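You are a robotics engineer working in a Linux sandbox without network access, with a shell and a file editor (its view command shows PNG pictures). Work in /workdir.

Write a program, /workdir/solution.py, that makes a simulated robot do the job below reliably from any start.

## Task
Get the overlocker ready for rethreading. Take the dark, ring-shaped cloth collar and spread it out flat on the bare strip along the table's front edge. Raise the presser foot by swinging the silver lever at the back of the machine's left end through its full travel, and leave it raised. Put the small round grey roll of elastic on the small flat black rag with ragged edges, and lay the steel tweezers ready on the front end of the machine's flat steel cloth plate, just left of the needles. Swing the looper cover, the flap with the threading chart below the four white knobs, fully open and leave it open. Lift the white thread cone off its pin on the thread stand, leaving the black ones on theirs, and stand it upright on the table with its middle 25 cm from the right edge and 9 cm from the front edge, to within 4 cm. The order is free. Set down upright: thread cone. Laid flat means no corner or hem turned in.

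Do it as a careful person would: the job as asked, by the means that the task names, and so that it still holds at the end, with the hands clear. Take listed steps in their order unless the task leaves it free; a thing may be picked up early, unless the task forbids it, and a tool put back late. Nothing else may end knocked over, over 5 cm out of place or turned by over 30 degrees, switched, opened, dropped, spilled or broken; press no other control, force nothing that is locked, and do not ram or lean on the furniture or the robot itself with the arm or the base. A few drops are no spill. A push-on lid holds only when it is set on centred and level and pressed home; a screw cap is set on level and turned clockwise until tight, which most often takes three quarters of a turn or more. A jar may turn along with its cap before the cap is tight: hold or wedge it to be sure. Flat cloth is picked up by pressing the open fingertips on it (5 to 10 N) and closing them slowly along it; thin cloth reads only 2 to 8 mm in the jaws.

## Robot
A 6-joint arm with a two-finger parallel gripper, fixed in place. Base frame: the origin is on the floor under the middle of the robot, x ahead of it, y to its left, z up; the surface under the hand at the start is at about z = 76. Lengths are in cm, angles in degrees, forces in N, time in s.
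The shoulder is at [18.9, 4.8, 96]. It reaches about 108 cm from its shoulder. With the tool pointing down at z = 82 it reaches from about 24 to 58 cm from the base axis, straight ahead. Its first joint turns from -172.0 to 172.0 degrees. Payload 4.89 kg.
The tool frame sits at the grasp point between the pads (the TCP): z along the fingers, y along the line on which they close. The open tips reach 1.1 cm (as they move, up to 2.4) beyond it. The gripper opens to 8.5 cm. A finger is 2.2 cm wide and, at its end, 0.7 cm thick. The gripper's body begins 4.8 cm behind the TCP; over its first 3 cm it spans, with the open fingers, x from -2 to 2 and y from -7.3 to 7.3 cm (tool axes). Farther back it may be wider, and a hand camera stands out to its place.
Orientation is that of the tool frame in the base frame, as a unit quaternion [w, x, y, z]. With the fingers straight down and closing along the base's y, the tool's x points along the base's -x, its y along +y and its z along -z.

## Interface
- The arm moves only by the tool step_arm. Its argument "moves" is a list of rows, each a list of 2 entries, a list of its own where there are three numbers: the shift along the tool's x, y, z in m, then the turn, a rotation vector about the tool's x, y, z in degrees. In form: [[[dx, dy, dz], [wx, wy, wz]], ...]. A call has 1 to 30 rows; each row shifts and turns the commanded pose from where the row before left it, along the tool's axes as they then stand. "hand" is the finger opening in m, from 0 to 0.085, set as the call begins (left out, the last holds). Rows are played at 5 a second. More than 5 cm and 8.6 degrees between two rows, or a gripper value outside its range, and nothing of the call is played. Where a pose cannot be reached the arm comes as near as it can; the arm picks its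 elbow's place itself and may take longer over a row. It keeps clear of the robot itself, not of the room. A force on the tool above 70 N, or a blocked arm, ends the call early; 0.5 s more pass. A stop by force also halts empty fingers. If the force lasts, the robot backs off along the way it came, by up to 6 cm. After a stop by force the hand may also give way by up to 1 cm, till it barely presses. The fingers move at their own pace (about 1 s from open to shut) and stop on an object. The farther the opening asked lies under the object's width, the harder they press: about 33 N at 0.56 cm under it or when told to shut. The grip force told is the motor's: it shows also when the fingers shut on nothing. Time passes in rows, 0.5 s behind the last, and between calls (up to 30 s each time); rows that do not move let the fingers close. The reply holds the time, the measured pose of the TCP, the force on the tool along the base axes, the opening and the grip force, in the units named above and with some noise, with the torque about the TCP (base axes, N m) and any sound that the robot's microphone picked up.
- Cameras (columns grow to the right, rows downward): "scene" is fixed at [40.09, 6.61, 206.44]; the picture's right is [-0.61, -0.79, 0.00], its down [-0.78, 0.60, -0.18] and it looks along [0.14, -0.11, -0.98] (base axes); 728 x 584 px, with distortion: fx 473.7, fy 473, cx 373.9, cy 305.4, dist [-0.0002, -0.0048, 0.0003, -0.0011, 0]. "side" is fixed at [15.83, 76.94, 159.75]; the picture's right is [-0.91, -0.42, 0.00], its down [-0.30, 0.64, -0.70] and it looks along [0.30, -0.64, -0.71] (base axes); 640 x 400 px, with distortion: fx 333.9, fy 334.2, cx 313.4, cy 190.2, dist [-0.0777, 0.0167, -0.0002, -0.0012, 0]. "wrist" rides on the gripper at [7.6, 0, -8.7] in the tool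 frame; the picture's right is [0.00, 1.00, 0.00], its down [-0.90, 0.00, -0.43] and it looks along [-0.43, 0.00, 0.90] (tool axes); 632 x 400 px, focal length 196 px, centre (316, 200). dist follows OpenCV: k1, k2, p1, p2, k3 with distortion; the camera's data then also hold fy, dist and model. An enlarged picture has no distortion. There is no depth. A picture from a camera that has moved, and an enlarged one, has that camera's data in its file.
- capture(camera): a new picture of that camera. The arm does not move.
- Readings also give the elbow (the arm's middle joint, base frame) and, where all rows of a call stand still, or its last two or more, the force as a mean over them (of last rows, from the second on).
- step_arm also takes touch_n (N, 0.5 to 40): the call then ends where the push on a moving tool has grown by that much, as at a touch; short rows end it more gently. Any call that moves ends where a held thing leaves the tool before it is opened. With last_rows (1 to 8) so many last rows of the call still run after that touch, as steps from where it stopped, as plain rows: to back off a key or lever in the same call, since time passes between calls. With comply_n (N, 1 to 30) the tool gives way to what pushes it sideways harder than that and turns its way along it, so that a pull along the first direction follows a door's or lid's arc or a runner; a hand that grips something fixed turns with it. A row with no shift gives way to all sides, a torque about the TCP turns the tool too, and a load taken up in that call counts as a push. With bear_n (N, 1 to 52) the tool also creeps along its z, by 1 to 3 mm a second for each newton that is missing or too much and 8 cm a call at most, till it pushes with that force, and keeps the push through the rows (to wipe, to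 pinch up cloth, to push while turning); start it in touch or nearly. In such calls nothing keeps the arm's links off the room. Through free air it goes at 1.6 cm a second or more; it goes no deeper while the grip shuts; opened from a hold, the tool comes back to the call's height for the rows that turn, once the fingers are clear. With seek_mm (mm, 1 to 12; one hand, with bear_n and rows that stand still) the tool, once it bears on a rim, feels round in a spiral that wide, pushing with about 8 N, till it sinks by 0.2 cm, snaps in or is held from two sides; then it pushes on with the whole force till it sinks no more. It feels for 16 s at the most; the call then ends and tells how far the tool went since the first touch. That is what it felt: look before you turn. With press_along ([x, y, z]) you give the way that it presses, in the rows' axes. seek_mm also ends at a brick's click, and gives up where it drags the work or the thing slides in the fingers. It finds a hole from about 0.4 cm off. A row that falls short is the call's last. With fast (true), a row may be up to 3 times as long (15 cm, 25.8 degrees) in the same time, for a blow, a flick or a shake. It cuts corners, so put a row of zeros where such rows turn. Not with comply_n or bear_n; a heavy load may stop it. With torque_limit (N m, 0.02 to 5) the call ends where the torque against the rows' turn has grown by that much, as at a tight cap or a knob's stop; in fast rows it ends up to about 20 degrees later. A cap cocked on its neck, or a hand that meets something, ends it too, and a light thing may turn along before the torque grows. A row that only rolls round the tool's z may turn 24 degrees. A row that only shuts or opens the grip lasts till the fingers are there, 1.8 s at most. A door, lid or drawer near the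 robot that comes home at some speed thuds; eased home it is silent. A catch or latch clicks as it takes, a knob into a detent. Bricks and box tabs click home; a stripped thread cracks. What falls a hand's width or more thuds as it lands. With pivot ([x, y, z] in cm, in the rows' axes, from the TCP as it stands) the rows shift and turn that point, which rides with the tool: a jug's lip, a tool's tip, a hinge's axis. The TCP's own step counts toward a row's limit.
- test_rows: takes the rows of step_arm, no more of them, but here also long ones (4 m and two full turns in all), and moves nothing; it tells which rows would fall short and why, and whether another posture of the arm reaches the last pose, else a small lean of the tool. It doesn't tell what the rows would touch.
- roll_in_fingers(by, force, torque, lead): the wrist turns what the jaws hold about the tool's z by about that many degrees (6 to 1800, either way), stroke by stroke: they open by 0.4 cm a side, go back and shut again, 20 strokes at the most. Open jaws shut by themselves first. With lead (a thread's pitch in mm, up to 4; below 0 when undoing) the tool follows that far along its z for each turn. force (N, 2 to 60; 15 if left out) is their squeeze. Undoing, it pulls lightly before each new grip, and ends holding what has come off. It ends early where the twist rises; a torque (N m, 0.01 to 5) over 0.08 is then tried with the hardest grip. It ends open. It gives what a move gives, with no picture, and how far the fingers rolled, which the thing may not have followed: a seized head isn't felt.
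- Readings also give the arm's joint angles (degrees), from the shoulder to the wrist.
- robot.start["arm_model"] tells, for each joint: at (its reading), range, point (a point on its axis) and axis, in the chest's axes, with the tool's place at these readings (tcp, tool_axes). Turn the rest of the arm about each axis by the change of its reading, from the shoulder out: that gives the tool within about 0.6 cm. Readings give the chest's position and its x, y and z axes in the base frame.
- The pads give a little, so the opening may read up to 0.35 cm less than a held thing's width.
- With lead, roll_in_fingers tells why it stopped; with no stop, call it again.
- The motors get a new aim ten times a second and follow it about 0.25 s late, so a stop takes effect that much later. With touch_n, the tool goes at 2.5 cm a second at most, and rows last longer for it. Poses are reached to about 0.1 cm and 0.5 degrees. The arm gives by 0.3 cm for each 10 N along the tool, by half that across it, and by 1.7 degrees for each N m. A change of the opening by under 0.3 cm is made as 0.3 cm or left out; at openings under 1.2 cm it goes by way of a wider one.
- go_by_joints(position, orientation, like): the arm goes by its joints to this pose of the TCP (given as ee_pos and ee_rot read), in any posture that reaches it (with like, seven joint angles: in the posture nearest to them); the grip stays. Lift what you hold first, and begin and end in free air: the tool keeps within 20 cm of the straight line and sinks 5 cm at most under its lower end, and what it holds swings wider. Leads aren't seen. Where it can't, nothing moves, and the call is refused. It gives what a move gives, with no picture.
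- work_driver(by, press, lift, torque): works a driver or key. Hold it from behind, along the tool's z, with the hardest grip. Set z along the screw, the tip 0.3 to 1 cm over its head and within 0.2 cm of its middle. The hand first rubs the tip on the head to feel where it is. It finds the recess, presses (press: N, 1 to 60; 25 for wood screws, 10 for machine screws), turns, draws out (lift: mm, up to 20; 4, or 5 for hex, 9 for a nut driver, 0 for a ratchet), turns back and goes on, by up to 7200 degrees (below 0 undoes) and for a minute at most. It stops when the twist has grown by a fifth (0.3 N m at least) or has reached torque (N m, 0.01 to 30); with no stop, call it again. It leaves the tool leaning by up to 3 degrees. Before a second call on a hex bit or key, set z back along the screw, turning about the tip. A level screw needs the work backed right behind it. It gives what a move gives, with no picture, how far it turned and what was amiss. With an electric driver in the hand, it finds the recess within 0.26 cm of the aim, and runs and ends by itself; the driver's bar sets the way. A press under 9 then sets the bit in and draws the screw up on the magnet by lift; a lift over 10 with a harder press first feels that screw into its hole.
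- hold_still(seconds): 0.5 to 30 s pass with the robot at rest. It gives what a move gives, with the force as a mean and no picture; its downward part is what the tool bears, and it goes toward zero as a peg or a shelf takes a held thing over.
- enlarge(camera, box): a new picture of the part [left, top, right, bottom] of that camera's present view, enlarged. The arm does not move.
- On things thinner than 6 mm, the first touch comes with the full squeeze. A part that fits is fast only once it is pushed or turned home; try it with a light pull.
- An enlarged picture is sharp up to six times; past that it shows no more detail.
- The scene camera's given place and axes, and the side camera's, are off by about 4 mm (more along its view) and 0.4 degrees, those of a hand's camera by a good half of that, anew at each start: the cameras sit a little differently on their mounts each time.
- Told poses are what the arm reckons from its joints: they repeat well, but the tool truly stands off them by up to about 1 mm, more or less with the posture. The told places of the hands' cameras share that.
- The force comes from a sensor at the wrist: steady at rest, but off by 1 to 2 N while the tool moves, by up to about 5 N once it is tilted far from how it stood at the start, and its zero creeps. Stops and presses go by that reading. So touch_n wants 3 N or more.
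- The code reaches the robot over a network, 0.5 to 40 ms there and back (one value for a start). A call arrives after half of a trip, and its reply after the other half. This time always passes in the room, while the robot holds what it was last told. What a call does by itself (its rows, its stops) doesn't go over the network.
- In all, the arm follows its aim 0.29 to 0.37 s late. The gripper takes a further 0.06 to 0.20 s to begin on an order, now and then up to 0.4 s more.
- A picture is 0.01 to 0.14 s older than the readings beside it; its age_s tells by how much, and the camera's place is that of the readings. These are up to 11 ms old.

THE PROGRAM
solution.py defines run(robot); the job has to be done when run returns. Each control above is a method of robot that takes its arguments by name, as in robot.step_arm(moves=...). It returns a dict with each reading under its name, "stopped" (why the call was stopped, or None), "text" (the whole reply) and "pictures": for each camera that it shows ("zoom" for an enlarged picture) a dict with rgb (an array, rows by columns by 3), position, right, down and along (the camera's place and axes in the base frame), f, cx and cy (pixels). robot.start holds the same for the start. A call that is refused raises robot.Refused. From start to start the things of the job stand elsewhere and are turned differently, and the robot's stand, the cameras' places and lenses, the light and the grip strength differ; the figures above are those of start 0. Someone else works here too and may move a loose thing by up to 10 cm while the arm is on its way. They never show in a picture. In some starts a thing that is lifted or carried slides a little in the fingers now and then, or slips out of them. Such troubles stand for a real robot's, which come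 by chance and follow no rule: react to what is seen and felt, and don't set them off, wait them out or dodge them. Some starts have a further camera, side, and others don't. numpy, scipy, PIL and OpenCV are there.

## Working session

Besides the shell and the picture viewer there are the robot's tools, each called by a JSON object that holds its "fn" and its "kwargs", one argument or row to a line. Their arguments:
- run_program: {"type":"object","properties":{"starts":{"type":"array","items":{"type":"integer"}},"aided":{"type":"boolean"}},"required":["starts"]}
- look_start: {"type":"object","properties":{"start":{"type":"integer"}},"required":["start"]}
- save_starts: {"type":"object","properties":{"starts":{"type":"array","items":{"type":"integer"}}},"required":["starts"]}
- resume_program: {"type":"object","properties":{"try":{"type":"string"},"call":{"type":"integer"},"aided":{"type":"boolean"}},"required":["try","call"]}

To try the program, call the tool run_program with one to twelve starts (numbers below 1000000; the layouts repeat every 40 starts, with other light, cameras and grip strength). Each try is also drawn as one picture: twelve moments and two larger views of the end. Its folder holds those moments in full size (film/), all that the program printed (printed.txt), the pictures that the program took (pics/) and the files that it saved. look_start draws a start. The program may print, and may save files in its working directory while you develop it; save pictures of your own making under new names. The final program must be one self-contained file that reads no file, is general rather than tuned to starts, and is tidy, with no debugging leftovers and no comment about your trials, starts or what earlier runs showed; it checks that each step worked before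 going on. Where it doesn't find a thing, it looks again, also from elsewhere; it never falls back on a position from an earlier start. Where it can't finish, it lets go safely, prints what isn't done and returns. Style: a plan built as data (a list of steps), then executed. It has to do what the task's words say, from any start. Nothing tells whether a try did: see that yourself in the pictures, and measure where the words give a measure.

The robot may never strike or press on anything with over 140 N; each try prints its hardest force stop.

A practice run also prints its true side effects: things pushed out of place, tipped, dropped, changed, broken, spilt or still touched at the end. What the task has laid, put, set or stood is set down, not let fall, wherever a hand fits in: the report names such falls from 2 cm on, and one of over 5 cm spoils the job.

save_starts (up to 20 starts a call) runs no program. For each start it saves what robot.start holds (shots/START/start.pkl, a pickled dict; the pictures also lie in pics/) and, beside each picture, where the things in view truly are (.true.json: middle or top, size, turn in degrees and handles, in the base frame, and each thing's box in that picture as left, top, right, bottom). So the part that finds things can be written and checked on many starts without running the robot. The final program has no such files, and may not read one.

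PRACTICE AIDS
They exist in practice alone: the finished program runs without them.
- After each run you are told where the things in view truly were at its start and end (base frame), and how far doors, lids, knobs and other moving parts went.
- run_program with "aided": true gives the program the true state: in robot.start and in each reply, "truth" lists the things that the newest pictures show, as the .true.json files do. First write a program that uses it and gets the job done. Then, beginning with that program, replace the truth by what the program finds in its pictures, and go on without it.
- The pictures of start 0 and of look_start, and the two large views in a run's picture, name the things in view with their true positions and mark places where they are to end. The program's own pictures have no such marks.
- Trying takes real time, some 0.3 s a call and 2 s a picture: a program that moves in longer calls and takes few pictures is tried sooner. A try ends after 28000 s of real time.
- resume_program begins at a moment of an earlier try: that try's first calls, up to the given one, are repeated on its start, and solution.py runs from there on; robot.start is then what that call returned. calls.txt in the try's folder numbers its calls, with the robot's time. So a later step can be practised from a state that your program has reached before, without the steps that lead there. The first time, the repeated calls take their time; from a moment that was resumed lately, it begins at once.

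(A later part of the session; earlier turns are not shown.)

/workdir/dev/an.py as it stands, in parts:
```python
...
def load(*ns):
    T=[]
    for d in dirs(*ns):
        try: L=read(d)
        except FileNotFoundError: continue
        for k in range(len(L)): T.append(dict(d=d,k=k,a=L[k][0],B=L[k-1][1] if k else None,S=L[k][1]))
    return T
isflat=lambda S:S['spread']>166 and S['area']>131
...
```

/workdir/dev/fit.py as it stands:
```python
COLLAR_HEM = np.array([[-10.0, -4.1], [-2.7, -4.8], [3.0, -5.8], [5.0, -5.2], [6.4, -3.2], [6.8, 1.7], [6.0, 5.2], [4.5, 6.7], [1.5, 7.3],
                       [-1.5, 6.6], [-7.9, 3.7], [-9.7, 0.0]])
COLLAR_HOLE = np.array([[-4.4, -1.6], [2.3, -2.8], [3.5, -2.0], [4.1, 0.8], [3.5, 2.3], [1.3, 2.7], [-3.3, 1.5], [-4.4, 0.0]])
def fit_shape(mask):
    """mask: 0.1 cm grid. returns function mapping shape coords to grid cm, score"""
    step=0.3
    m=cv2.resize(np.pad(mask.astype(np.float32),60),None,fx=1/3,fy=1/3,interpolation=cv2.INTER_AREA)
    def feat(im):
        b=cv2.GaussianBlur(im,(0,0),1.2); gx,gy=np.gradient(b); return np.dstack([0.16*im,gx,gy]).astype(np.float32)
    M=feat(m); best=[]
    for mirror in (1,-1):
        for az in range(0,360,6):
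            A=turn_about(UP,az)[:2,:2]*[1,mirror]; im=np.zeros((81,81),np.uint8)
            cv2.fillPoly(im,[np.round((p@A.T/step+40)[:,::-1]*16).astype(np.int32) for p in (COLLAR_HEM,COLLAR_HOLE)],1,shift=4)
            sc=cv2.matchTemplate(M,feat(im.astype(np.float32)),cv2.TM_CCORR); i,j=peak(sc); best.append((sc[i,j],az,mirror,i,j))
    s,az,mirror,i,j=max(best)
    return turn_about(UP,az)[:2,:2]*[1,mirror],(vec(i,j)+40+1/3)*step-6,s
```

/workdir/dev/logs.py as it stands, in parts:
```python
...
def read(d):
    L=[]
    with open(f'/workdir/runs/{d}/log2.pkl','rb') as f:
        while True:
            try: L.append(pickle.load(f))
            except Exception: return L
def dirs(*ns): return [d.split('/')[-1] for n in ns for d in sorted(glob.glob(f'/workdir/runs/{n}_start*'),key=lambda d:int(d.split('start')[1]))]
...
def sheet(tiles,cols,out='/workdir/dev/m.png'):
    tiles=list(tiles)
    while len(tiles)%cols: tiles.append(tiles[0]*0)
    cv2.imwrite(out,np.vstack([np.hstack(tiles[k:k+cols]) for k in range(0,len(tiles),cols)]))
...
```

{"fn": "run_program", "kwargs": {
  "starts": [8,10,13,16,18,23,2,5,0,1],
  "aided": true
}}

```text
start 8: the program ran to its end; ended at 1567 s after 1161 calls; force stops 0; side effects: none; picture: runs/026_start8/film.png
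truly, at the start (base frame, cm): collar middle [63.3, 8.1, 80.2], its own corners [[61.8, 10.7, 76.1], [60.1, 3.6, 77.1], [66.8, 3.4, 82.6], [68.8, 12.5, 76.3]], 67% lying open; sewing table front top [35.5, 1.0, 76.0], turned -90.0 degrees; foot lifter lever middle [83.0, 4.8, 95.0], turned to -0.0 degrees (shut 0.0, open 40.0); elastic roll middle [53.0, -22.9, 76.6], turned 179.0 degrees; rag middle [60.3, -37.3, 76.2], its own corners [[58.2, -28.6, 76.1], [55.4, -43.9, 76.2], [66.0, -44.8, 76.1], [64.4, -30.1, 76.1]], 100% lying open; tweezers middle [45.7, -18.7, 76.4], turned 61.0 degrees; cloth plate top [66.0, 3.0, 82.5], turned -90.0 degrees; looper cover middle [66.7, -13.3, 84.5], turned to -0.0 degrees (shut 0.0, open 80.0); part-used thread cone middle [78.2, -47.4, 98.4], turned -30.0 degrees; lamp head middle [65.2, -2.2, 108.6], turned to 0.0 degrees (shut -50.0, open 50.0); foot pressure screw middle [75.8, -1.0, 100.6], turned to 0.0 degrees (shut -180.0, open 180.0)
truly, at the end (base frame, cm): collar middle [50.5, 36.6, 76.6], its own corners [[44.1, 36.8, 76.5], [51.9, 29.0, 76.6], [51.6, 35.2, 76.1], [46.6, 45.7, 76.1]], 100% lying open; sewing table front top [35.5, 1.0, 76.0], turned -90.0 degrees; foot lifter lever middle [83.0, 4.8, 95.0], turned to -0.0 degrees (shut 0.0, open 40.0); elastic roll middle [53.0, -22.9, 76.6], turned 179.0 degrees; rag middle [60.3, -37.3, 76.2], its own corners [[58.2, -28.6, 76.1], [55.4, -43.9, 76.2], [66.0, -44.8, 76.1], [64.4, -30.1, 76.1]], 100% lying open; tweezers middle [45.7, -18.7, 76.4], turned 61.0 degrees; cloth plate top [66.0, 3.0, 82.5], turned -90.0 degrees; looper cover middle [66.7, -13.3, 84.5], turned to -0.0 degrees (shut 0.0, open 80.0); part-used thread cone middle [78.2, -47.4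, 98.4], turned -30.0 degrees; upper looper tension knob middle [65.8, -16.3, 93.7], turned to 0.0 degrees (shut -120.0, open 120.0); right needle tension knob middle [65.8, -13.1, 93.7], turned to 0.0 degrees (shut -120.0, open 120.0); lower looper tension knob middle [65.8, -19.5, 93.7], turned to 0.0 degrees (shut -120.0, open 120.0); left needle tension knob middle [65.8, -9.9, 93.7], turned to 0.0 degrees (shut -120.0, open 120.0); lamp head middle [65.2, -2.2, 108.6], turned to 0.0 degrees (shut -50.0, open 50.0); tweezers arm middle [46.1, -19.2, 76.4], turned to -0.0 degrees (shut 0.0, open 4.0); needle magnet middle [70.4, -26.5, 98.8], turned -70.0 degrees
truly, parts that move: foot lifter lever turns from 0 (shut) to 40 (open) degrees: -0 at the start, -0 to -0 on the way, -0 at the end; looper cover turns from 0 (shut) to 80 (open) degrees: -0 at the start, -0 to -0 on the way, -0 at the end; lamp head turns from -50 (shut) to 50 (open) degrees: 0 at the start, 0 to 0 on the way, 0 at the end; foot pressure screw turns from -180 (shut) to 180 (open) degrees: 0 at the start, 0 to 0 on the way, 0 at the end; needle bar slides from 0 (shut) to 20 (open) mm: 0 at the start, 0 to 0 on the way, 0 at the end; left needle tension knob turns from -120 (shut) to 120 (open) degrees: 0 at the start, 0 to 0 on the way, 0 at the end; presser foot slides from 0 (shut) to 8 (open) mm: -0 at the start, -0 to -0 on the way, -0 at the end; tweezers arm turns from 0 (shut) to 4 (open) degrees: -0 at the start, -0 to -0 on the way, -0 at the end

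start 10: the program ran to its end; ended at 1473 s after 823 calls; force stops 0; side effects: collar on the floor; picture: runs/026_start10/film.png
truly, at the start (base frame, cm): collar middle [63.3, 8.1, 80.2], its own corners [[61.8, 10.7, 76.1], [60.1, 3.6, 77.1], [66.8, 3.4, 82.6], [68.8, 12.4, 76.3]], 67% lying open; sewing table front top [35.5, 1.0, 76.0], turned -90.0 degrees; foot lifter lever middle [83.0, 4.8, 95.0], turned to -0.0 degrees (shut 0.0, open 40.0); elastic roll middle [46.5, -11.4, 76.6], turned -48.0 degrees; rag middle [60.2, -37.3, 76.2], its own corners [[58.2, -28.6, 76.1], [55.3, -43.9, 76.2], [65.9, -44.8, 76.1], [64.4, -30.1, 76.1]], 100% lying open; tweezers middle [57.2, -17.4, 76.4], turned -82.0 degrees; cloth plate top [66.0, 3.0, 82.5], turned -90.0 degrees; looper cover middle [66.7, -13.4, 84.5], turned to -0.0 degrees (shut 0.0, open 80.0); part-used thread cone middle [78.2, -47.4, 98.4], turned -30.0 degrees; lamp head middle [65.2, -2.2, 108.6], turned to 0.0 degrees (shut -50.0, open 50.0); foot pressure screw middle [75.8, -1.0, 100.6], turned to 0.0 degrees (shut -180.0, open 180.0); left needle tension knob middle [65.8, -9.9, 93.7], turned to 0.0 degrees (shut -120.0, open 120.0)
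truly, at the end (base frame, cm): collar middle [17.4, 31.9, 1.1], its own corners [[18.9, 28.1, 1.5], [11.1, 35.2, 1.0], [16.1, 33.7, 1.2], [24.4, 28.7, 0.1]], 60% lying open; sewing table front top [35.5, 1.0, 76.0], turned -90.0 degrees; foot lifter lever middle [83.0, 4.8, 95.0], turned to -0.0 degrees (shut 0.0, open 40.0); elastic roll middle [46.5, -11.4, 76.6], turned -48.0 degrees; rag middle [60.2, -37.3, 76.2], its own corners [[58.2, -28.6, 76.1], [55.3, -43.9, 76.2], [65.9, -44.8, 76.1], [64.4, -30.1, 76.1]], 100% lying open; tweezers middle [57.2, -17.4, 76.4], turned -82.0 degrees; cloth plate top [66.0, 3.0, 82.5], turned -90.0 degrees; looper cover middle [66.7, -13.4, 84.5], turned to -0.0 degrees (shut 0.0, open 80.0); part-used thread cone middle [78.2, -47.4, 98.4], turned -30.0 degrees; upper looper tension knob middle [65.8, -16.3, 93.7], turned to 0.0 degrees (shut -120.0, open 120.0); right needle tension knob middle [65.8, -13.1, 93.7], turned to 0.0 degrees (shut -120.0, open 120.0); lower looper tension knob middle [65.8, -19.5, 93.7], turned to 0.0 degrees (shut -120.0, open 120.0); left needle tension knob middle [65.8, -9.9, 93.7], turned to 0.0 degrees (shut -120.0, open 120.0); lamp head middle [65.2, -2.2, 108.6], turned to 0.0 degrees (shut -50.0, open 50.0); tweezers arm middle [56.6, -17.2, 76.4], turned to -0.0 degrees (shut 0.0, open 4.0); needle magnet middle [70.4, -26.5, 98.8], turned -70.0 degrees
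truly, parts that move: foot lifter lever turns from 0 (shut) to 40 (open) degrees: -0 at the start, -0 to -0 on the way, -0 at the end; looper cover turns from 0 (shut) to 80 (open) degrees: -0 at the start, -0 to -0 on the way, -0 at the end; lamp head turns from -50 (shut) to 50 (open) degrees: 0 at the start, 0 to 0 on the way, 0 at the end; foot pressure screw turns from -180 (shut) to 180 (open) degrees: 0 at the start, 0 to 0 on the way, 0 at the end; left needle tension knob turns from -120 (shut) to 120 (open) degrees: 0 at the start, 0 to 0 on the way, 0 at the end; needle bar slides from 0 (shut) to 20 (open) mm: 0 at the start, 0 to 0 on the way, 0 at the end; presser foot slides from 0 (shut) to 8 (open) mm: -0 at the start, -0 to -0 on the way, -0 at the end; right needle tension knob turns from -120 (shut) to 120 (open) degrees: 0 at the start, 0 to 0 on the way, 0 at the end

start 13: the program ran to its end; ended at 1499 s after 960 calls; force stops 0; side effects: collar on the floor; picture: runs/026_start13/film.png
truly, at the start (base frame, cm): collar middle [63.3, 8.1, 80.2], its own corners [[61.8, 10.7, 76.1], [60.1, 3.6, 77.1], [66.8, 3.4, 82.6], [68.8, 12.4, 76.3]], 67% lying open; sewing table front top [35.5, 1.0, 76.0], turned -90.0 degrees; foot lifter lever middle [83.0, 4.8, 95.0], turned to -0.0 degrees (shut 0.0, open 40.0); elastic roll middle [52.3, -15.0, 76.6], turned -13.0 degrees; rag middle [60.2, -37.3, 76.2], its own corners [[58.2, -28.6, 76.1], [55.3, -43.9, 76.2], [65.9, -44.8, 76.1], [64.4, -30.1, 76.1]], 100% lying open; tweezers middle [40.8, -11.6, 76.4], turned 130.0 degrees; cloth plate top [66.0, 3.0, 82.5], turned -90.0 degrees; looper cover middle [66.7, -13.4, 84.5], turned to -0.0 degrees (shut 0.0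, open 80.0); part-used thread cone middle [78.2, -47.4, 98.4], turned -30.0 degrees
truly, at the end (base frame, cm): collar middle [16.5, 18.0, 2.9], its own corners [[10.8, 17.4, 5.0], [14.8, 21.2, 0.1], [22.1, 15.7, 0.6], [11.0, 14.1, 4.7]], 62% lying open; sewing table front top [35.5, 1.0, 76.0], turned -90.0 degrees; foot lifter lever middle [83.0, 4.8, 95.0], turned to -0.0 degrees (shut 0.0, open 40.0); elastic roll middle [52.3, -15.0, 76.6], turned -13.0 degrees; rag middle [60.2, -37.3, 76.2], its own corners [[58.2, -28.6, 76.1], [55.3, -43.9, 76.2], [65.9, -44.8, 76.1], [64.4, -30.1, 76.1]], 100% lying open; tweezers middle [40.8, -11.6, 76.4], turned 130.0 degrees; cloth plate top [66.0, 3.0, 82.5], turned -90.0 degrees; looper cover middle [66.7, -13.4, 84.5], turned to -0.0 degrees (shut 0.0, open 80.0); part-used thread cone middle [78.2, -47.4, 98.4], turned -30.0 degrees; upper looper tension knob middle [65.8, -16.3, 93.7], turned to 0.0 degrees (shut -120.0, open 120.0); right needle tension knob middle [65.8, -13.1, 93.7], turned to 0.0 degrees (shut -120.0, open 120.0); lower looper tension knob middle [65.8, -19.5, 93.7], turned to 0.0 degrees (shut -120.0, open 120.0); left needle tension knob middle [65.8, -9.9, 93.7], turned to 0.0 degrees (shut -120.0, open 120.0); lamp head middle [65.2, -2.2, 108.6], turned to 0.0 degrees (shut -50.0, open 50.0); tweezers arm middle [41.4, -11.4, 76.4], turned to -0.0 degrees (shut 0.0, open 4.0); needle magnet middle [70.4, -26.5, 98.8], turned -70.0 degrees
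truly, parts that move: foot lifter lever turns from 0 (shut) to 40 (open) degrees: -0 at the start, -0 to -0 on the way, -0 at the end; looper cover turns from 0 (shut) to 80 (open) degrees: -0 at the start, -0 to -0 on the way, -0 at the end; lower looper tension knob turns from -120 (shut) to 120 (open) degrees: 0 at the start, 0 to 0 on the way, 0 at the end; upper looper tension knob turns from -120 (shut) to 120 (open) degrees: 0 at the start, 0 to 0 on the way, 0 at the end; lamp button slides from 0 (shut) to 2 (open) mm: -0 at the start, -0 to -0 on the way, -0 at the end; tweezers arm turns from 0 (shut) to 4 (open) degrees: -0 at the start, -0 to -0 on the way, -0 at the end; needle bar slides from 0 (shut) to 20 (open) mm: 0 at the start, 0 to 0 on the way, 0 at the end; lamp head turns from -50 (shut) to 50 (open) degrees: 0 at the start, 0 to 0 on the way, 0 at the end

start 16: the program ran to its end; ended at 1532 s after 1077 calls; force stops 0; side effects: none; picture: runs/026_start16/film.png
truly, at the start (base frame, cm): collar middle [63.3, 8.1, 80.2], its own corners [[61.8, 10.7, 76.1], [60.1, 3.6, 77.1], [66.8, 3.4, 82.6], [68.8, 12.4, 76.3]], 67% lying open; sewing table front top [35.5, 1.0, 76.0], turned -90.0 degrees; foot lifter lever middle [83.0, 4.8, 95.0], turned to -0.0 degrees (shut 0.0, open 40.0); elastic roll middle [45.1, -12.8, 76.6], turned -109.0 degrees; rag middle [60.2, -37.3, 76.2], its own corners [[58.2, -28.6, 76.1], [55.3, -43.9, 76.2], [65.9, -44.8, 76.1], [64.4, -30.1, 76.1]], 100% lying open; tweezers middle [57.2, -17.4, 76.4], turned -82.0 degrees; cloth plate top [66.0, 3.0, 82.5], turned -90.0 degrees; looper cover middle [66.7, -13.4, 84.5], turned to -0.0 degrees (shut 0.0, open 80.0); part-used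 thread cone middle [78.2, -47.4, 98.4], turned -30.0 degrees; lamp head middle [65.2, -2.2, 108.6], turned to 0.0 degrees (shut -50.0, open 50.0)
truly, at the end (base frame, cm): collar middle [25.8, 36.6, 76.7], its own corners [[29.6, 31.7, 76.6], [31.0, 43.1, 76.1], [25.4, 38.0, 76.2], [21.4, 27.8, 76.1]], 97% lying open; sewing table front top [35.5, 1.0, 76.0], turned -90.0 degrees; foot lifter lever middle [83.0, 4.8, 95.0], turned to -0.0 degrees (shut 0.0, open 40.0); elastic roll middle [45.1, -12.8, 76.6], turned -109.0 degrees; rag middle [60.2, -37.3, 76.2], its own corners [[58.2, -28.6, 76.1], [55.3, -43.9, 76.2], [65.9, -44.8, 76.1], [64.4, -30.1, 76.1]], 100% lying open; tweezers middle [57.2, -17.4, 76.4], turned -82.0 degrees; cloth plate top [66.0, 3.0, 82.5], turned -90.0 degrees; looper cover middle [66.7, -13.4, 84.5], turned to -0.0 degrees (shut 0.0, open 80.0); part-used thread cone middle [78.2, -47.4, 98.4], turned -30.0 degrees; upper looper tension knob middle [65.8, -16.3, 93.7], turned to 0.0 degrees (shut -120.0, open 120.0); right needle tension knob middle [65.8, -13.1, 93.7], turned to 0.0 degrees (shut -120.0, open 120.0); lower looper tension knob middle [65.8, -19.5, 93.7], turned to 0.0 degrees (shut -120.0, open 120.0); left needle tension knob middle [65.8, -9.9, 93.7], turned to 0.0 degrees (shut -120.0, open 120.0); lamp head middle [65.2, -2.2, 108.6], turned to 0.0 degrees (shut -50.0, open 50.0); tweezers arm middle [56.6, -17.2, 76.4], turned to -0.0 degrees (shut 0.0, open 4.0); needle magnet middle [70.4, -26.5, 98.8], turned -70.0 degrees
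truly, parts that move: foot lifter lever turns from 0 (shut) to 40 (open) degrees: -0 at the start, -0 to -0 on the way, -0 at the end; looper cover turns from 0 (shut) to 80 (open) degrees: -0 at the start, -0 to -0 on the way, -0 at the end; lamp head turns from -50 (shut) to 50 (open) degrees: 0 at the start, 0 to 0 on the way, 0 at the end; needle bar slides from 0 (shut) to 20 (open) mm: 0 at the start, 0 to 0 on the way, 0 at the end; right needle tension knob turns from -120 (shut) to 120 (open) degrees: 0 at the start, 0 to 0 on the way, 0 at the end; upper looper tension knob turns from -120 (shut) to 120 (open) degrees: 0 at the start, 0 to 0 on the way, 0 at the end; left needle tension knob turns from -120 (shut) to 120 (open) degrees: 0 at the start, 0 to 0 on the way, 0 at the end; lower looper tension knob turns from -120 (shut) to 120 (open) degrees: 0 at the start, 0 to 0 on the way, 0 at the end

start 18: the program ran to its end; ended at 1351 s after 823 calls; force stops 0; side effects: none; picture: runs/026_start18/film.png
truly, at the start (base frame, cm): collar middle [63.3, 8.1, 80.2], its own corners [[61.8, 10.7, 76.1], [60.1, 3.6, 77.1], [66.8, 3.4, 82.6], [68.8, 12.4, 76.3]], 67% lying open; sewing table front top [35.5, 1.0, 76.0], turned -90.0 degrees; foot lifter lever middle [83.0, 4.8, 95.0], turned to -0.0 degrees (shut 0.0, open 40.0); elastic roll middle [53.0, -17.2, 76.6], turned -67.0 degrees; rag middle [60.2, -37.3, 76.2], its own corners [[58.2, -28.6, 76.1], [55.3, -43.9, 76.2], [65.9, -44.8, 76.1], [64.4, -30.1, 76.1]], 100% lying open; tweezers middle [42.8, -17.4, 76.4], turned -99.0 degrees; cloth plate top [66.0, 3.0, 82.5], turned -90.0 degrees; looper cover middle [66.7, -13.4, 84.5], turned to -0.0 degrees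 (shut 0.0, open 80.0); part-used thread cone middle [78.2, -47.4, 98.4], turned -30.0 degrees; lamp head middle [65.2, -2.2, 108.6], turned to 0.0 degrees (shut -50.0, open 50.0); foot pressure screw middle [75.8, -1.0, 100.6], turned to 0.0 degrees (shut -180.0, open 180.0); left needle tension knob middle [65.8, -9.9, 93.7], turned to 0.0 degrees (shut -120.0, open 120.0); lamp neck middle [74.7, -13.2, 105.2], turned to 0.0 degrees (shut -25.0, open 70.0); right needle tension knob middle [65.8, -13.1, 93.7], turned to 0.0 degrees (shut -120.0, open 120.0); needle bar middle [69.1, -1.6, 87.6], slid to 0.0 (shut 0.0, open 2.0)
truly, at the end (base frame, cm): collar middle [49.5, 41.6, 76.5], its own corners [[43.0, 40.8, 76.5], [52.6, 34.2, 76.4], [50.3, 40.6, 76.2], [43.6, 49.6, 76.1]], 100% lying open; sewing table front top [35.5, 1.0, 76.0], turned -90.0 degrees; foot lifter lever middle [83.0, 4.8, 95.0], turned to -0.0 degrees (shut 0.0, open 40.0); elastic roll middle [53.0, -17.2, 76.6], turned -67.0 degrees; rag middle [60.2, -37.3, 76.2], its own corners [[58.2, -28.6, 76.1], [55.3, -43.9, 76.2], [65.9, -44.8, 76.1], [64.4, -30.1, 76.1]], 100% lying open; tweezers middle [42.8, -17.4, 76.4], turned -99.0 degrees; cloth plate top [66.0, 3.0, 82.5], turned -90.0 degrees; looper cover middle [66.7, -13.4, 84.5], turned to -0.0 degrees (shut 0.0, open 80.0); part-used thread cone middle [78.2, -47.4, 98.4], turned -30.0 degrees; right needle tension knob middle [65.8, -13.1, 93.7], turned to 0.0 degrees (shut -120.0, open 120.0); upper looper tension knob middle [65.8, -16.3, 93.7], turned to 0.0 degrees (shut -120.0, open 120.0); left needle tension knob middle [65.8, -9.9, 93.7], turned to 0.0 degrees (shut -120.0, open 120.0); lower looper tension knob middle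 [65.8, -19.5, 93.7], turned to 0.0 degrees (shut -120.0, open 120.0); lamp head middle [65.2, -2.2, 108.6], turned to 0.0 degrees (shut -50.0, open 50.0); tweezers arm middle [42.2, -17.1, 76.4], turned to -0.0 degrees (shut 0.0, open 4.0); needle magnet middle [70.4, -26.5, 98.8], turned -70.0 degrees
truly, parts that move: foot lifter lever turns from 0 (shut) to 40 (open) degrees: -0 at the start, -0 to -0 on the way, -0 at the end; looper cover turns from 0 (shut) to 80 (open) degrees: -0 at the start, -0 to -0 on the way, -0 at the end; lamp head turns from -50 (shut) to 50 (open) degrees: 0 at the start, 0 to 0 on the way, 0 at the end; foot pressure screw turns from -180 (shut) to 180 (open) degrees: 0 at the start, 0 to 0 on the way, 0 at the end; left needle tension knob turns from -120 (shut) to 120 (open) degrees: 0 at the start, 0 to 0 on the way, 0 at the end; lamp neck turns from -25 (shut) to 70 (open) degrees: 0 at the start, 0 to 0 on the way, 0 at the end; right needle tension knob turns from -120 (shut) to 120 (open) degrees: 0 at the start, 0 to 0 on the way, 0 at the end; needle bar slides from 0 (shut) to 20 (open) mm: 0 at the start, 0 to 0 on the way, 0 at the end

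start 23: the program ran to its end; ended at 1534 s after 918 calls; force stops 0; side effects: collar on the floor; picture: runs/026_start23/film.png
truly, at the start (base frame, cm): collar middle [63.3, 8.1, 80.2], its own corners [[61.8, 10.7, 76.1], [60.1, 3.6, 77.1], [66.8, 3.4, 82.6], [68.8, 12.4, 76.3]], 67% lying open; sewing table front top [35.5, 1.0, 76.0], turned -90.0 degrees; foot lifter lever middle [83.0, 4.8, 95.0], turned to -0.0 degrees (shut 0.0, open 40.0); elastic roll middle [50.3, -16.2, 76.6], turned -83.0 degrees; rag middle [60.2, -37.3, 76.2], its own corners [[58.2, -28.6, 76.1], [55.3, -43.9, 76.2], [65.9, -44.8, 76.1], [64.4, -30.1, 76.1]], 100% lying open; tweezers middle [45.7, -20.1, 76.4], turned -85.0 degrees; cloth plate top [66.0, 3.0, 82.5], turned -90.0 degrees; looper cover middle [66.7, -13.4, 84.5], turned to -0.0 degrees (shut 0.0, open 80.0); part-used thread cone middle [78.2, -47.4, 98.4], turned -30.0 degrees; lamp head middle [65.2, -2.2, 108.6], turned to 0.0 degrees (shut -50.0, open 50.0); foot pressure screw middle [75.8, -1.0, 100.6], turned to 0.0 degrees (shut -180.0, open 180.0); lamp neck middle [74.7, -13.2, 105.2], turned to 0.0 degrees (shut -25.0, open 70.0); left needle tension knob middle [65.8, -9.9, 93.7], turned to 0.0 degrees (shut -120.0, open 120.0); needle bar middle [69.1, -1.6, 87.6], slid to 0.0 (shut 0.0, open 2.0); right needle tension knob middle [65.8, -13.1, 93.7], turned to 0.0 degrees (shut -120.0, open 120.0); oil plug middle [77.4, -10.5, 99.6], turned -90.0 degrees
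truly, at the end (base frame, cm): collar middle [21.8, 33.6, 1.1], its own corners [[19.4, 34.3, 4.4], [28.6, 34.1, 1.4], [23.6, 33.4, 1.5], [18.1, 38.7, 0.1]], 53% lying open; sewing table front top [35.5, 1.0, 76.0], turned -90.0 degrees; foot lifter lever middle [83.0, 4.8, 95.0], turned to -0.0 degrees (shut 0.0, open 40.0); elastic roll middle [50.3, -16.2, 76.6], turned -83.0 degrees; rag middle [60.2, -37.3, 76.2], its own corners [[58.2, -28.6, 76.1], [55.3, -43.9, 76.2], [65.9, -44.8, 76.1], [64.4, -30.1, 76.1]], 100% lying open; tweezers middle [45.7, -20.1, 76.4], turned -85.0 degrees; cloth plate top [66.0, 3.0, 82.5], turned -90.0 degrees; looper cover middle [66.7, -13.4, 84.5], turned to -0.0 degrees (shut 0.0, open 80.0); part-used thread cone middle [78.2, -47.4, 98.4], turned -30.0 degrees; right needle tension knob middle [65.8, -13.1, 93.7], turned to 0.0 degrees (shut -120.0, open 120.0); upper looper tension knob middle [65.8, -16.3, 93.7], turned to 0.0 degrees (shut -120.0, open 120.0); left needle tension knob middle [65.8, -9.9, 93.7], turned to 0.0 degrees (shut -120.0, open 120.0); lower looper tension knob middle [65.8, -19.5, 93.7], turned to 0.0 degrees (shut -120.0, open 120.0); lamp head middle [65.2, -2.2, 108.6], turned to 0.0 degrees (shut -50.0, open 50.0); tweezers arm middle [45.1, -20.0, 76.4], turned to -0.0 degrees (shut 0.0, open 4.0); needle magnet middle [70.4, -26.5, 98.8], turned -70.0 degrees
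truly, parts that move: foot lifter lever turns from 0 (shut) to 40 (open) degrees: -0 at the start, -0 to -0 on the way, -0 at the end; looper cover turns from 0 (shut) to 80 (open) degrees: -0 at the start, -0 to -0 on the way, -0 at the end; lamp head turns from -50 (shut) to 50 (open) degrees: 0 at the start, 0 to 0 on the way, 0 at the end; foot pressure screw turns from -180 (shut) to 180 (open) degrees: 0 at the start, 0 to 0 on the way, 0 at the end; lamp neck turns from -25 (shut) to 70 (open) degrees: 0 at the start, 0 to 0 on the way, 0 at the end; left needle tension knob turns from -120 (shut) to 120 (open) degrees: 0 at the start, 0 to 0 on the way, 0 at the end; needle bar slides from 0 (shut) to 20 (open) mm: 0 at the start, 0 to 0 on the way, 0 at the end; right needle tension knob turns from -120 (shut) to 120 (open) degrees: 0 at the start, 0 to 0 on the way, 0 at the end

start 2: the program ran to its end; ended at 1357 s after 740 calls; force stops 0; side effects: none; picture: runs/026_start2/film.png
truly, at the start (base frame, cm): collar middle [63.3, 18.1, 80.2], its own corners [[61.8, 20.7, 76.1], [60.1, 13.6, 77.1], [66.8, 13.4, 82.6], [68.8, 22.4, 76.3]], 67% lying open; sewing table front top [35.5, 11.0, 76.0], turned -90.0 degrees; foot lifter lever middle [83.0, 14.8, 95.0], turned to -0.0 degrees (shut 0.0, open 40.0); elastic roll middle [50.7, -4.0, 76.6], turned 68.0 degrees; rag middle [60.3, -27.3, 76.2], its own corners [[58.2, -18.6, 76.1], [55.3, -33.9, 76.2], [65.9, -34.8, 76.1], [64.4, -20.1, 76.1]], 100% lying open; tweezers middle [40.1, -7.6, 76.4], turned 164.0 degrees; cloth plate top [66.0, 13.0, 82.5], turned -90.0 degrees; looper cover middle [66.7, -3.4, 84.5], turned to -0.0 degrees (shut 0.0, open 80.0); part-used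 thread cone middle [78.2, -37.4, 98.4], turned -30.0 degrees; lamp head middle [65.2, 7.8, 108.6], turned to 0.0 degrees (shut -50.0, open 50.0); foot pressure screw middle [75.8, 9.0, 100.6], turned to 0.0 degrees (shut -180.0, open 180.0); lamp neck middle [74.7, -3.2, 105.2], turned to 0.0 degrees (shut -25.0, open 70.0); left needle tension knob middle [65.8, 0.1, 93.7], turned to 0.0 degrees (shut -120.0, open 120.0); right needle tension knob middle [65.8, -3.1, 93.7], turned to 0.0 degrees (shut -120.0, open 120.0); oil plug middle [77.4, -0.5, 99.6], turned -90.0 degrees; machine thread middle [80.1, -5.2, 107.5]
truly, at the end (base frame, cm): collar middle [34.8, 45.3, 76.5], its own corners [[37.2, 39.3, 76.1], [39.7, 48.2, 76.1], [29.7, 50.6, 76.1], [33.2, 36.1, 76.1]], 99% lying open; sewing table front top [35.5, 11.0, 76.0], turned -90.0 degrees; foot lifter lever middle [83.0, 14.8, 95.0], turned to -0.0 degrees (shut 0.0, open 40.0); elastic roll middle [50.7, -4.0, 76.6], turned 68.0 degrees; rag middle [60.3, -27.3, 76.2], its own corners [[58.2, -18.6, 76.1], [55.3, -33.9, 76.2], [65.9, -34.8, 76.1], [64.4, -20.1, 76.1]], 100% lying open; tweezers middle [40.1, -7.6, 76.4], turned 164.0 degrees; cloth plate top [66.0, 13.0, 82.5], turned -90.0 degrees; looper cover middle [66.7, -3.4, 84.5], turned to -0.0 degrees (shut 0.0, open 80.0); part-used thread cone middle [78.2, -37.4, 98.4], turned -30.0 degrees; shirt front piece middle [66.5, 38.0, 76.3], its own corners [[54.1, 49.9, 76.3], [57.5, 26.7, 76.3], [83.1, 31.7, 76.1], [72.7, 47.2, 76.5]], 100% lying open
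truly, parts that move: foot lifter lever turns from 0 (shut) to 40 (open) degrees: -0 at the start, -0 to -0 on the way, -0 at the end; looper cover turns from 0 (shut) to 80 (open) degrees: -0 at the start, -0 to -0 on the way, -0 at the end; lamp head turns from -50 (shut) to 50 (open) degrees: 0 at the start, 0 to 0 on the way, 0 at the end; foot pressure screw turns from -180 (shut) to 180 (open) degrees: 0 at the start, 0 to 0 on the way, 0 at the end; lamp neck turns from -25 (shut) to 70 (open) degrees: 0 at the start, 0 to 0 on the way, 0 at the end; left needle tension knob turns from -120 (shut) to 120 (open) degrees: 0 at the start, 0 to 0 on the way, 0 at the end; right needle tension knob turns from -120 (shut) to 120 (open) degrees: 0 at the start, 0 to 0 on the way, 0 at the end; upper looper tension knob turns from -120 (shut) to 120 (open) degrees: 0 at the start, 0 to 0 on the way, 0 at the end

start 5: the program ran to its end; ended at 1410 s after 765 calls; force stops 0; side effects: none; picture: runs/026_start5/film.png
truly, at the start (base frame, cm): collar middle [63.3, 18.1, 80.2], its own corners [[61.8, 20.7, 76.1], [60.1, 13.6, 77.1], [66.8, 13.4, 82.6], [68.8, 22.4, 76.3]], 67% lying open; sewing table front top [35.5, 11.0, 76.0], turned -90.0 degrees; foot lifter lever middle [83.0, 14.8, 95.0], turned to -0.0 degrees (shut 0.0, open 40.0); elastic roll middle [43.4, -5.5, 76.6], turned -35.0 degrees; rag middle [60.3, -27.3, 76.2], its own corners [[58.2, -18.6, 76.1], [55.3, -33.9, 76.2], [65.9, -34.8, 76.1], [64.4, -20.1, 76.1]], 100% lying open; tweezers middle [54.9, -4.9, 76.4], turned 81.0 degrees; cloth plate top [66.0, 13.0, 82.5], turned -90.0 degrees; looper cover middle [66.7, -3.4, 84.5], turned to -0.0 degrees (shut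 0.0, open 80.0); part-used thread cone middle [78.2, -37.4, 98.4], turned -30.0 degrees; lamp head middle [65.2, 7.8, 108.6], turned to 0.0 degrees (shut -50.0, open 50.0)
truly, at the end (base frame, cm): collar middle [38.0, 43.1, 76.3], its own corners [[33.6, 37.5, 76.1], [31.8, 48.8, 76.4], [43.0, 48.4, 76.2], [41.4, 33.0, 76.3]], 100% lying open; sewing table front top [35.5, 11.0, 76.0], turned -90.0 degrees; foot lifter lever middle [83.0, 14.8, 95.0], turned to -0.0 degrees (shut 0.0, open 40.0); elastic roll middle [43.4, -5.5, 76.6], turned -35.0 degrees; rag middle [60.3, -27.3, 76.2], its own corners [[58.2, -18.6, 76.1], [55.3, -33.9, 76.2], [65.9, -34.8, 76.1], [64.4, -20.1, 76.1]], 100% lying open; tweezers middle [54.9, -4.9, 76.4], turned 81.0 degrees; cloth plate top [66.0, 13.0, 82.5], turned -90.0 degrees; looper cover middle [66.7, -3.4, 84.5], turned to -0.0 degrees (shut 0.0, open 80.0); part-used thread cone middle [78.2, -37.4, 98.4], turned -30.0 degrees; shirt front piece middle [66.5, 38.0, 76.3], its own corners [[54.1, 49.9, 76.3], [57.5, 26.7, 76.3], [83.1, 31.7, 76.1], [72.7, 47.2, 76.5]], 100% lying open; half-sewn raglan front middle [82.3, 61.1, 76.3], its own corners [[52.4, 81.4, 73.6], [54.0, 50.0, 76.1], [113.1, 38.2, 76.4], [107.4, 70.2, 76.1]], 99% lying open
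truly, parts that move: foot lifter lever turns from 0 (shut) to 40 (open) degrees: -0 at the start, -0 to -0 on the way, -0 at the end; looper cover turns from 0 (shut) to 80 (open) degrees: -0 at the start, -0 to -0 on the way, -0 at the end; lamp head turns from -50 (shut) to 50 (open) degrees: 0 at the start, 0 to 0 on the way, 0 at the end; foot pressure screw turns from -180 (shut) to 180 (open) degrees: 0 at the start, 0 to 0 on the way, 0 at the end; needle bar slides from 0 (shut) to 20 (open) mm: 0 at the start, 0 to 0 on the way, 0 at the end; left needle tension knob turns from -120 (shut) to 120 (open) degrees: 0 at the start, 0 to 0 on the way, 0 at the end; tweezers arm turns from 0 (shut) to 4 (open) degrees: -0 at the start, -0 to -0 on the way, -0 at the end; presser foot slides from 0 (shut) to 8 (open) mm: -0 at the start, -0 to -0 on the way, -0 at the end

start 0: the program ran to its end; ended at 1773 s after 1453 calls; force stops 0; side effects: none; picture: runs/026_start0/film.png
truly, at the start (base frame, cm): collar middle [63.3, -1.9, 80.2], its own corners [[61.8, 0.7, 76.1], [60.1, -6.4, 77.1], [66.8, -6.6, 82.6], [68.8, 2.4, 76.3]], 67% lying open; sewing table front top [35.5, -9.0, 76.0], turned -90.0 degrees; foot lifter lever middle [83.0, -5.2, 95.0], turned to -0.0 degrees (shut 0.0, open 40.0); elastic roll middle [51.1, -24.2, 76.6], turned 83.0 degrees; rag middle [60.2, -47.3, 76.2], its own corners [[58.2, -38.6, 76.1], [55.3, -53.9, 76.2], [65.9, -54.8, 76.1], [64.4, -40.1, 76.1]], 100% lying open; tweezers middle [42.6, -24.4, 76.4], turned -69.0 degrees; cloth plate top [66.0, -7.0, 82.5], turned -90.0 degrees; looper cover middle [66.7, -23.4, 84.5], turned to -0.0 degrees (shut 0.0, open 80.0); part-used thread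 cone middle [78.2, -57.4, 98.4], turned -30.0 degrees; lamp head middle [65.2, -12.2, 108.6], turned to 0.0 degrees (shut -50.0, open 50.0); machine thread middle [70.8, -38.5, 106.5]; lower looper tension knob middle [65.8, -29.5, 93.7], turned to 0.0 degrees (shut -120.0, open 120.0); upper looper tension knob middle [65.8, -26.3, 93.7], turned to 0.0 degrees (shut -120.0, open 120.0); right needle tension knob middle [65.8, -23.1, 93.7], turned to 0.0 degrees (shut -120.0, open 120.0); tweezers arm middle [41.9, -24.4, 76.4], turned to -0.0 degrees (shut 0.0, open 4.0); left needle tension knob middle [65.8, -19.9, 93.7], turned to 0.0 degrees (shut -120.0, open 120.0)
truly, at the end (base frame, cm): collar middle [27.9, 18.7, 76.5], its own corners [[24.2, 24.8, 76.9], [21.9, 17.5, 76.6], [31.2, 12.0, 76.1], [32.7, 27.1, 76.1]], 100% lying open; sewing table front top [35.5, -9.0, 76.0], turned -90.0 degrees; foot lifter lever middle [83.0, -5.2, 95.0], turned to -0.0 degrees (shut 0.0, open 40.0); elastic roll middle [51.1, -24.2, 76.6], turned 83.0 degrees; rag middle [60.2, -47.3, 76.2], its own corners [[58.2, -38.6, 76.1], [55.3, -53.9, 76.2], [65.9, -54.8, 76.1], [64.4, -40.1, 76.1]], 100% lying open; tweezers middle [42.6, -24.4, 76.4], turned -69.0 degrees; cloth plate top [66.0, -7.0, 82.5], turned -90.0 degrees; looper cover middle [66.7, -23.4, 84.5], turned to -0.0 degrees (shut 0.0, open 80.0); part-used thread cone middle [78.2, -57.4, 98.4], turned -30.0 degrees; upper looper tension knob middle [65.8, -26.3, 93.7], turned to 0.0 degrees (shut -120.0, open 120.0); right needle tension knob middle [65.8, -23.1, 93.7], turned to 0.0 degrees (shut -120.0, open 120.0); lower looper tension knob middle [65.8, -29.5, 93.7], turned to 0.0 degrees (shut -120.0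, open 120.0); left needle tension knob middle [65.8, -19.9, 93.7], turned to 0.0 degrees (shut -120.0, open 120.0); lamp head middle [65.2, -12.2, 108.6], turned to 0.0 degrees (shut -50.0, open 50.0); tweezers arm middle [41.9, -24.4, 76.4], turned to -0.0 degrees (shut 0.0, open 4.0); needle magnet middle [70.4, -36.5, 98.8], turned -70.0 degrees
truly, parts that move: foot lifter lever turns from 0 (shut) to 40 (open) degrees: -0 at the start, -0 to -0 on the way, -0 at the end; looper cover turns from 0 (shut) to 80 (open) degrees: -0 at the start, -0 to -0 on the way, -0 at the end; lamp head turns from -50 (shut) to 50 (open) degrees: 0 at the start, 0 to 0 on the way, 0 at the end; lower looper tension knob turns from -120 (shut) to 120 (open) degrees: 0 at the start, 0 to 0 on the way, 0 at the end; upper looper tension knob turns from -120 (shut) to 120 (open) degrees: 0 at the start, 0 to 0 on the way, 0 at the end; right needle tension knob turns from -120 (shut) to 120 (open) degrees: 0 at the start, 0 to 0 on the way, 0 at the end; tweezers arm turns from 0 (shut) to 4 (open) degrees: -0 at the start, -0 to -0 on the way, -0 at the end; left needle tension knob turns from -120 (shut) to 120 (open) degrees: 0 at the start, 0 to 0 on the way, 0 at the end

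start 1: the program ran to its end; ended at 1286 s after 702 calls; force stops 3, the hardest at 70 N; side effects: none; picture: runs/026_start1/film.png
truly, at the start (base frame, cm): collar middle [63.3, -1.9, 80.2], its own corners [[61.8, 0.7, 76.1], [60.1, -6.4, 77.1], [66.8, -6.6, 82.6], [68.8, 2.5, 76.3]], 67% lying open; sewing table front top [35.5, -9.0, 76.0], turned -90.0 degrees; foot lifter lever middle [83.0, -5.2, 95.0], turned to -0.0 degrees (shut 0.0, open 40.0); elastic roll middle [53.8, -27.6, 76.6], turned -90.0 degrees; rag middle [60.3, -47.3, 76.2], its own corners [[58.2, -38.6, 76.1], [55.4, -53.9, 76.2], [66.0, -54.8, 76.1], [64.4, -40.1, 76.1]], 100% lying open; tweezers middle [46.3, -26.4, 76.4], turned -56.0 degrees; cloth plate top [66.0, -7.0, 82.5], turned -90.0 degrees; looper cover middle [66.7, -23.3, 84.5], turned to -0.0 degrees (shut 0.0, open 80.0); part-used thread cone middle [78.2, -57.4, 98.4], turned -30.0 degrees; needle magnet middle [70.4, -36.5, 98.8], turned -70.0 degrees; machine thread middle [74.2, -35.7, 106.5]; lower looper tension knob middle [65.8, -29.5, 93.7], turned to 0.0 degrees (shut -120.0, open 120.0); upper looper tension knob middle [65.8, -26.3, 93.7], turned to 0.0 degrees (shut -120.0, open 120.0); lamp head middle [65.2, -12.2, 108.6], turned to 0.0 degrees (shut -50.0, open 50.0); right needle tension knob middle [65.8, -23.1, 93.7], turned to 0.0 degrees (shut -120.0, open 120.0)
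truly, at the end (base frame, cm): collar middle [36.4, 22.9, 76.6], its own corners [[31.5, 26.5, 76.1], [33.0, 15.4, 76.9], [35.8, 21.1, 76.3], [37.7, 33.0, 76.1]], 100% lying open; sewing table front top [35.5, -9.0, 76.0], turned -90.0 degrees; foot lifter lever middle [83.0, -5.2, 95.0], turned to -0.0 degrees (shut 0.0, open 40.0); elastic roll middle [53.8, -27.6, 76.6], turned -90.0 degrees; rag middle [60.3, -47.3, 76.2], its own corners [[58.2, -38.6, 76.1], [55.4, -53.9, 76.2], [66.0, -54.8, 76.1], [64.4, -40.1, 76.1]], 100% lying open; tweezers middle [46.3, -26.4, 76.4], turned -56.0 degrees; cloth plate top [66.0, -7.0, 82.5], turned -90.0 degrees; looper cover middle [66.7, -23.3, 84.5], turned to -0.0 degrees (shut 0.0, open 80.0); part-used thread cone middle [78.2, -57.4, 98.4], turned -30.0 degrees; shirt front piece middle [66.5, 18.0, 76.3], its own corners [[54.1, 29.9, 76.3], [57.5, 6.8, 76.3], [83.1, 11.8, 76.1], [72.7, 27.2, 76.5]], 100% lying open; trimmings tray middle [63.4, -16.8, 76.6], turned -90.0 degrees; needle bar middle [69.1, -11.6, 87.6], slid to 0.0 (shut 0.0, open 2.0); tweezers arm middle [45.7, -26.5, 76.4], turned to -0.0 degrees (shut 0.0, open 4.0)
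truly, parts that move: foot lifter lever turns from 0 (shut) to 40 (open) degrees: -0 at the start, -0 to -0 on the way, -0 at the end; looper cover turns from 0 (shut) to 80 (open) degrees: -0 at the start, -0 to -0 on the way, -0 at the end; lower looper tension knob turns from -120 (shut) to 120 (open) degrees: 0 at the start, 0 to 0 on the way, 0 at the end; upper looper tension knob turns from -120 (shut) to 120 (open) degrees: 0 at the start, 0 to 0 on the way, 0 at the end; lamp head turns from -50 (shut) to 50 (open) degrees: 0 at the start, 0 to 0 on the way, 0 at the end; right needle tension knob turns from -120 (shut) to 120 (open) degrees: 0 at the start, 0 to 0 on the way, 0 at the end; needle bar slides from 0 (shut) to 20 (open) mm: 0 at the start, 0 to 0 on the way, 0 at the end; tweezers arm turns from 0 (shut) to 4 (open) degrees: -0 at the start, -0 to -0 on the way, -0 at the end
```

```bash
cd /workdir/dev; for d in ../runs/026*; do echo -n "${d#*026_}: "; grep -E "^(<run_path>|[A-Za-z.]*Error)" $d/log.txt | sed 's/row [0-9]*/row N/; s/<run_path>.Trouble: //; s/to 0.0[0-9]/to 0/' | cut -c1-40 | sort | uniq -c | sort -rn | head -3 | tr '\n' ';' | tr -s ' '; echo; done; cat > an2.py <<'E'
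from an import *
def seq(n):
    A=load(*n)
    for d in dirs(*n):
        T=[t for t in A if t['d']==d]
        print(d[9:],' '.join((dict(relay='R',first='1',slide='s',pull='p',flap='f',spread='w').get(t['a']['kind'],t['a']['kind'][0]) if 'err' not in t['a'] else '!')+('%.0f'%t['S']['spread'] if not isflat(t['S']) else 'F') for t in T)[:330])
def delta(T,key,title):
    print(title); G={}
    for t in T: G.setdefault(key(t),[]).append(t)
    for k in sorted(G,key=str):
        g=G[k]; d=np.array([t['S']['spread']-t['B']['spread'] for t in g]); print('  %-22s n=%3d before %.0f d %+5.1f up10 %3.0f%% down10 %3.0f%% flat %3.0f%%'%(k,len(g),np.mean([t['B']['spread'] for t in g]),d.mean(),100*(d>10).mean(),100*(d<-10).mean(),100*np.mean([isflat(t['S']) for t in g])))
if __name__=='__main__':
    seq(sys.argv[1:]); T=[t for t in load(*sys.argv[1:]) if t['B'] is not None]
    print('errs',{k:(sum('err' in t['a'] for t in T if t['a']['kind']==k),sum(t['a']['kind']==k for t in T)) for k in set(t['a']['kind'] for t in T)})
    T=[t for t in T if 'err' not in t['a']]
    b=lambda t:'F' if isflat(t['B']) else 'a>60' if t['B']['score']>60 else 'b>45' if t['B']['score']>45 else 'c'
    delta(T,lambda t:(b(t),t['a']['kind']),'kind')
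E
python an2.py 026
```

```text
start0:  61 the collar was not found; 1 the fingers closed to 0 cm, which is not;
start1:  8 there was nothing under the fingers to p; 4 the fingers closed to 0 cm, which is not; 2 stopped in row N: the force on the tool ;
start10:  7 the fingers closed to 0 cm, which is not; 5 the collar was not found;
start13:  28 the collar was not found; 10 the fingers closed to 0 cm, which is not; 2 stopped in row N: the held thing left th;
start16:  27 the collar was not found; 4 the fingers closed to 0 cm, which is not;
start18:  13 the collar was not found; 8 the fingers closed to 0 cm, which is not;
start2:  15 the fingers closed to 0 cm, which is not; 1 stopped in row N: the held thing left th;
start23:  21 the collar was not found; 4 the fingers closed to 0 cm, which is not;
start5:  6 the fingers closed to 0 cm, which is not; 1 stopped in row N: the held thing left th;
start8:  44 the collar was not found; 3 the fingers closed to 0 cm, which is not;
0 1151 w151 !146 s164 p153 sF RF RF R141
1 1134 p134 s144 !144 !144 s144 R140 w147 p126 s138 !144 !141 R141 p130 !127 !127 !127 !127 !126 !126 !127 R94 f100 s108 s136 f135 f127 R155 fF R151 !147 !146 sF RF RF RF R133 f139 p138 R129 s157 p153 sF RF R162 sF R123 !123 f133 R141 s155 sF R139 f141 R132 f67 R84 R133 f138 R133 f135 R133 s132 RF RF R163 p155 !162 sF RF
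2 1140 w148 f142 wF RF R114 f104 !106 !109 R112 !112 R118 !119 p127 p114 !115 R108 p119 f89 R119 f88 !87 !88 R95 R110 s117 !120 R97 p102 p88 R101 R92 f78 !80 R93 !91 s93 !90 !93 !51 R63 p76 !74 !69 f67 R105 !108 R121 f118 R156 sF RF R164 sF R129 s130 s130 R154 p158 s163 pF RF RF R136 p135 RF R125 p123 p128 s137
5 1F RF RF R126 w139 f92 R118 w134 f108 s130 f75 R117 R116 p118 R94 !95 !93 s107 R108 R119 !87 !88 !87 R120 f86 R92 R117 !114 p121 p122 R92 f102 R80 s79 p81 R103 R130 p142 f81 R90 f101 !104 R127 w147 p142 RF R161 pF R161 p160 p160 p117 R152 s163 sF R159 p162 wF R153 p158 wF RF RF RF R164 p151 s157 sF R160 wF
8 1147 f141 !135 f116 R134 !142 p141 s150 R153 p152 R152 s161 pF RF R165 !157 sF R166 wF RF RF RF R166 sF R129 p133
10 1F RF RF RF RF RF R146 s157 w163 p151 p138 p162 R156 sF RF R139 p143 p140 R136 p142 R99 R90 !90 !92 R97 f72 R76 p77 s78 R90 R102 !104 R107 R108 p107 R109 f89 R107 R104 R107 !112 p116 f88 R99 R97 R96 R82 R106 s116 R102 R108 R115 !117 R105 !104 R106 w96 R90 R109 !109 R99 p103 R94 w98 p101
13 1123 p126 s111 !109 R99 !100 !100 R94 R94 R89 R97 R109 p109 R111 s126 f104 R88 R100 p113 R117 p101 R120 !118 f122 p110 !76 R107 p122 R129 s135 w138 p133 R140 s141 p136 p95 !92 !90 !90 !90 !90 !89
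16 1134 f141 s140 R137 p143 pF RF RF R128 p134 R133 f137 R164 pF RF RF R165 sF R162 sF R124 !124 f113 p84 R72 R117 R121 f102 R129 w132 f121 p126 R123 p130 R119 w109 !117 !118 w114 !113 p126 p110 R121
18 1150 p144 f143 s158 f84 !88 R94 p89 R69 !71 s75 R75 !76 R115 !120 s122 s91 !88 R129 p120 R119 s117 !115 !122 p47 R83 R104 s115 p119 R122 p143 s142 RF RF RF RF RF R166 sF R160 pF R159 sF RF RF R166 p161 sF R122 f87 R104 f95 !97 R117 f130 w132 p124
23 1F RF R139 s146 f141 R154 f141 f89 R131 p137 R166 p154 f125 fF RF R142 f140 R126 f105 f83 !86 R94 R93 f82 R114 s113 R117 R114 !115 f117 R113 p94 !93 R114 p114 p110 s113 R123 p99 p85 R95 s100 !103 R114 p127 R116 s119 R117 p106
errs {'spread': (2, 21), 'relay': (57, 260), 'slide': (0, 60), 'flap': (6, 57), 'pull': (11, 93)}
kind
  ('F', 'relay')         n= 75 before 170 d -10.8 up10   0% down10  27% flat  52%
  ('a>60', 'flap')       n= 11 before 148 d -20.7 up10   9% down10  45% flat   9%
  ('a>60', 'pull')       n= 25 before 157 d  -5.0 up10   0% down10  32% flat  20%
  ('a>60', 'relay')      n=  9 before 146 d  -4.1 up10  11% down10  11% flat  11%
  ('a>60', 'slide')      n= 28 before 155 d +10.5 up10  57% down10   0% flat  64%
  ('a>60', 'spread')     n=  8 before 154 d  +7.3 up10  25% down10   0% flat  50%
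  ('b>45', 'flap')       n= 30 before 127 d -12.5 up10  10% down10  50% flat   3%
  ('b>45', 'pull')       n= 39 before 127 d  -3.4 up10  13% down10  26% flat   3%
  ('b>45', 'relay')      n= 29 before 128 d  +2.7 up10  28% down10  24% flat  10%
  ('b>45', 'slide')      n= 19 before 128 d  +2.5 up10  21% down10  11% flat   0%
  ('b>45', 'spread')     n=  9 before 127 d  +7.6 up10  44% down10  11% flat  11%
  ('c', 'flap')          n= 10 before 96 d  -8.2 up10  10% down10  50% flat   0%
  ('c', 'pull')          n= 18 before 100 d  +3.3 up10  28% down10  11% flat   0%
  ('c', 'relay')         n= 90 before 95 d +10.5 up10  48% down10   8% flat   0%
  ('c', 'slide')         n= 13 before 96 d  +9.8 up10  38% down10   0% flat   0%
  ('c', 'spread')        n=  2 before 100 d  -3.2 up10   0% down10  50% flat   0%
```

```bash
cd /workdir/dev; cat >> an2.py <<'E'
exec(open('/workdir/dev/fit.py').read().split('def fit_shape')[0])
def til2(S,a=None,txt='',size=150):
    im=til(S,a,'',251)
    if a is not None:
        for p in (COLLAR_HEM,COLLAR_HOLE): cv2.polylines(im,[((p@S['A'].T+S['c']-S['o'])*10)[:,::-1].astype(np.int32)],True,(0,160,0),1)
    im=cv2.resize(im[15:-15,15:-15],(size,size),interpolation=cv2.INTER_AREA); cv2.putText(im,txt,(2,11),0,0.36,(200,0,0),1); return im
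def pairsheet(T,cols=12,size=150):
    sheet([x for t in T for x in (til2(t['B'],t['a'],'%s %.0f s%.0f'%(t['a']['kind'],t['B']['spread'],t['B']['score']),size),til2(t['S'],None,'-> %.0f/%.0f'%(t['S']['area'],t['S']['spread']),size))],cols)
E
python - <<'E'
from an2 import *
T=[t for t in load('026') if t['B'] is not None and 'err' not in t['a'] and t['a']['kind'] in ('slide','spread') and 45<t['B']['score']<66]
print(len(T)); pairsheet(T[:42])
E
```

```text
37
```

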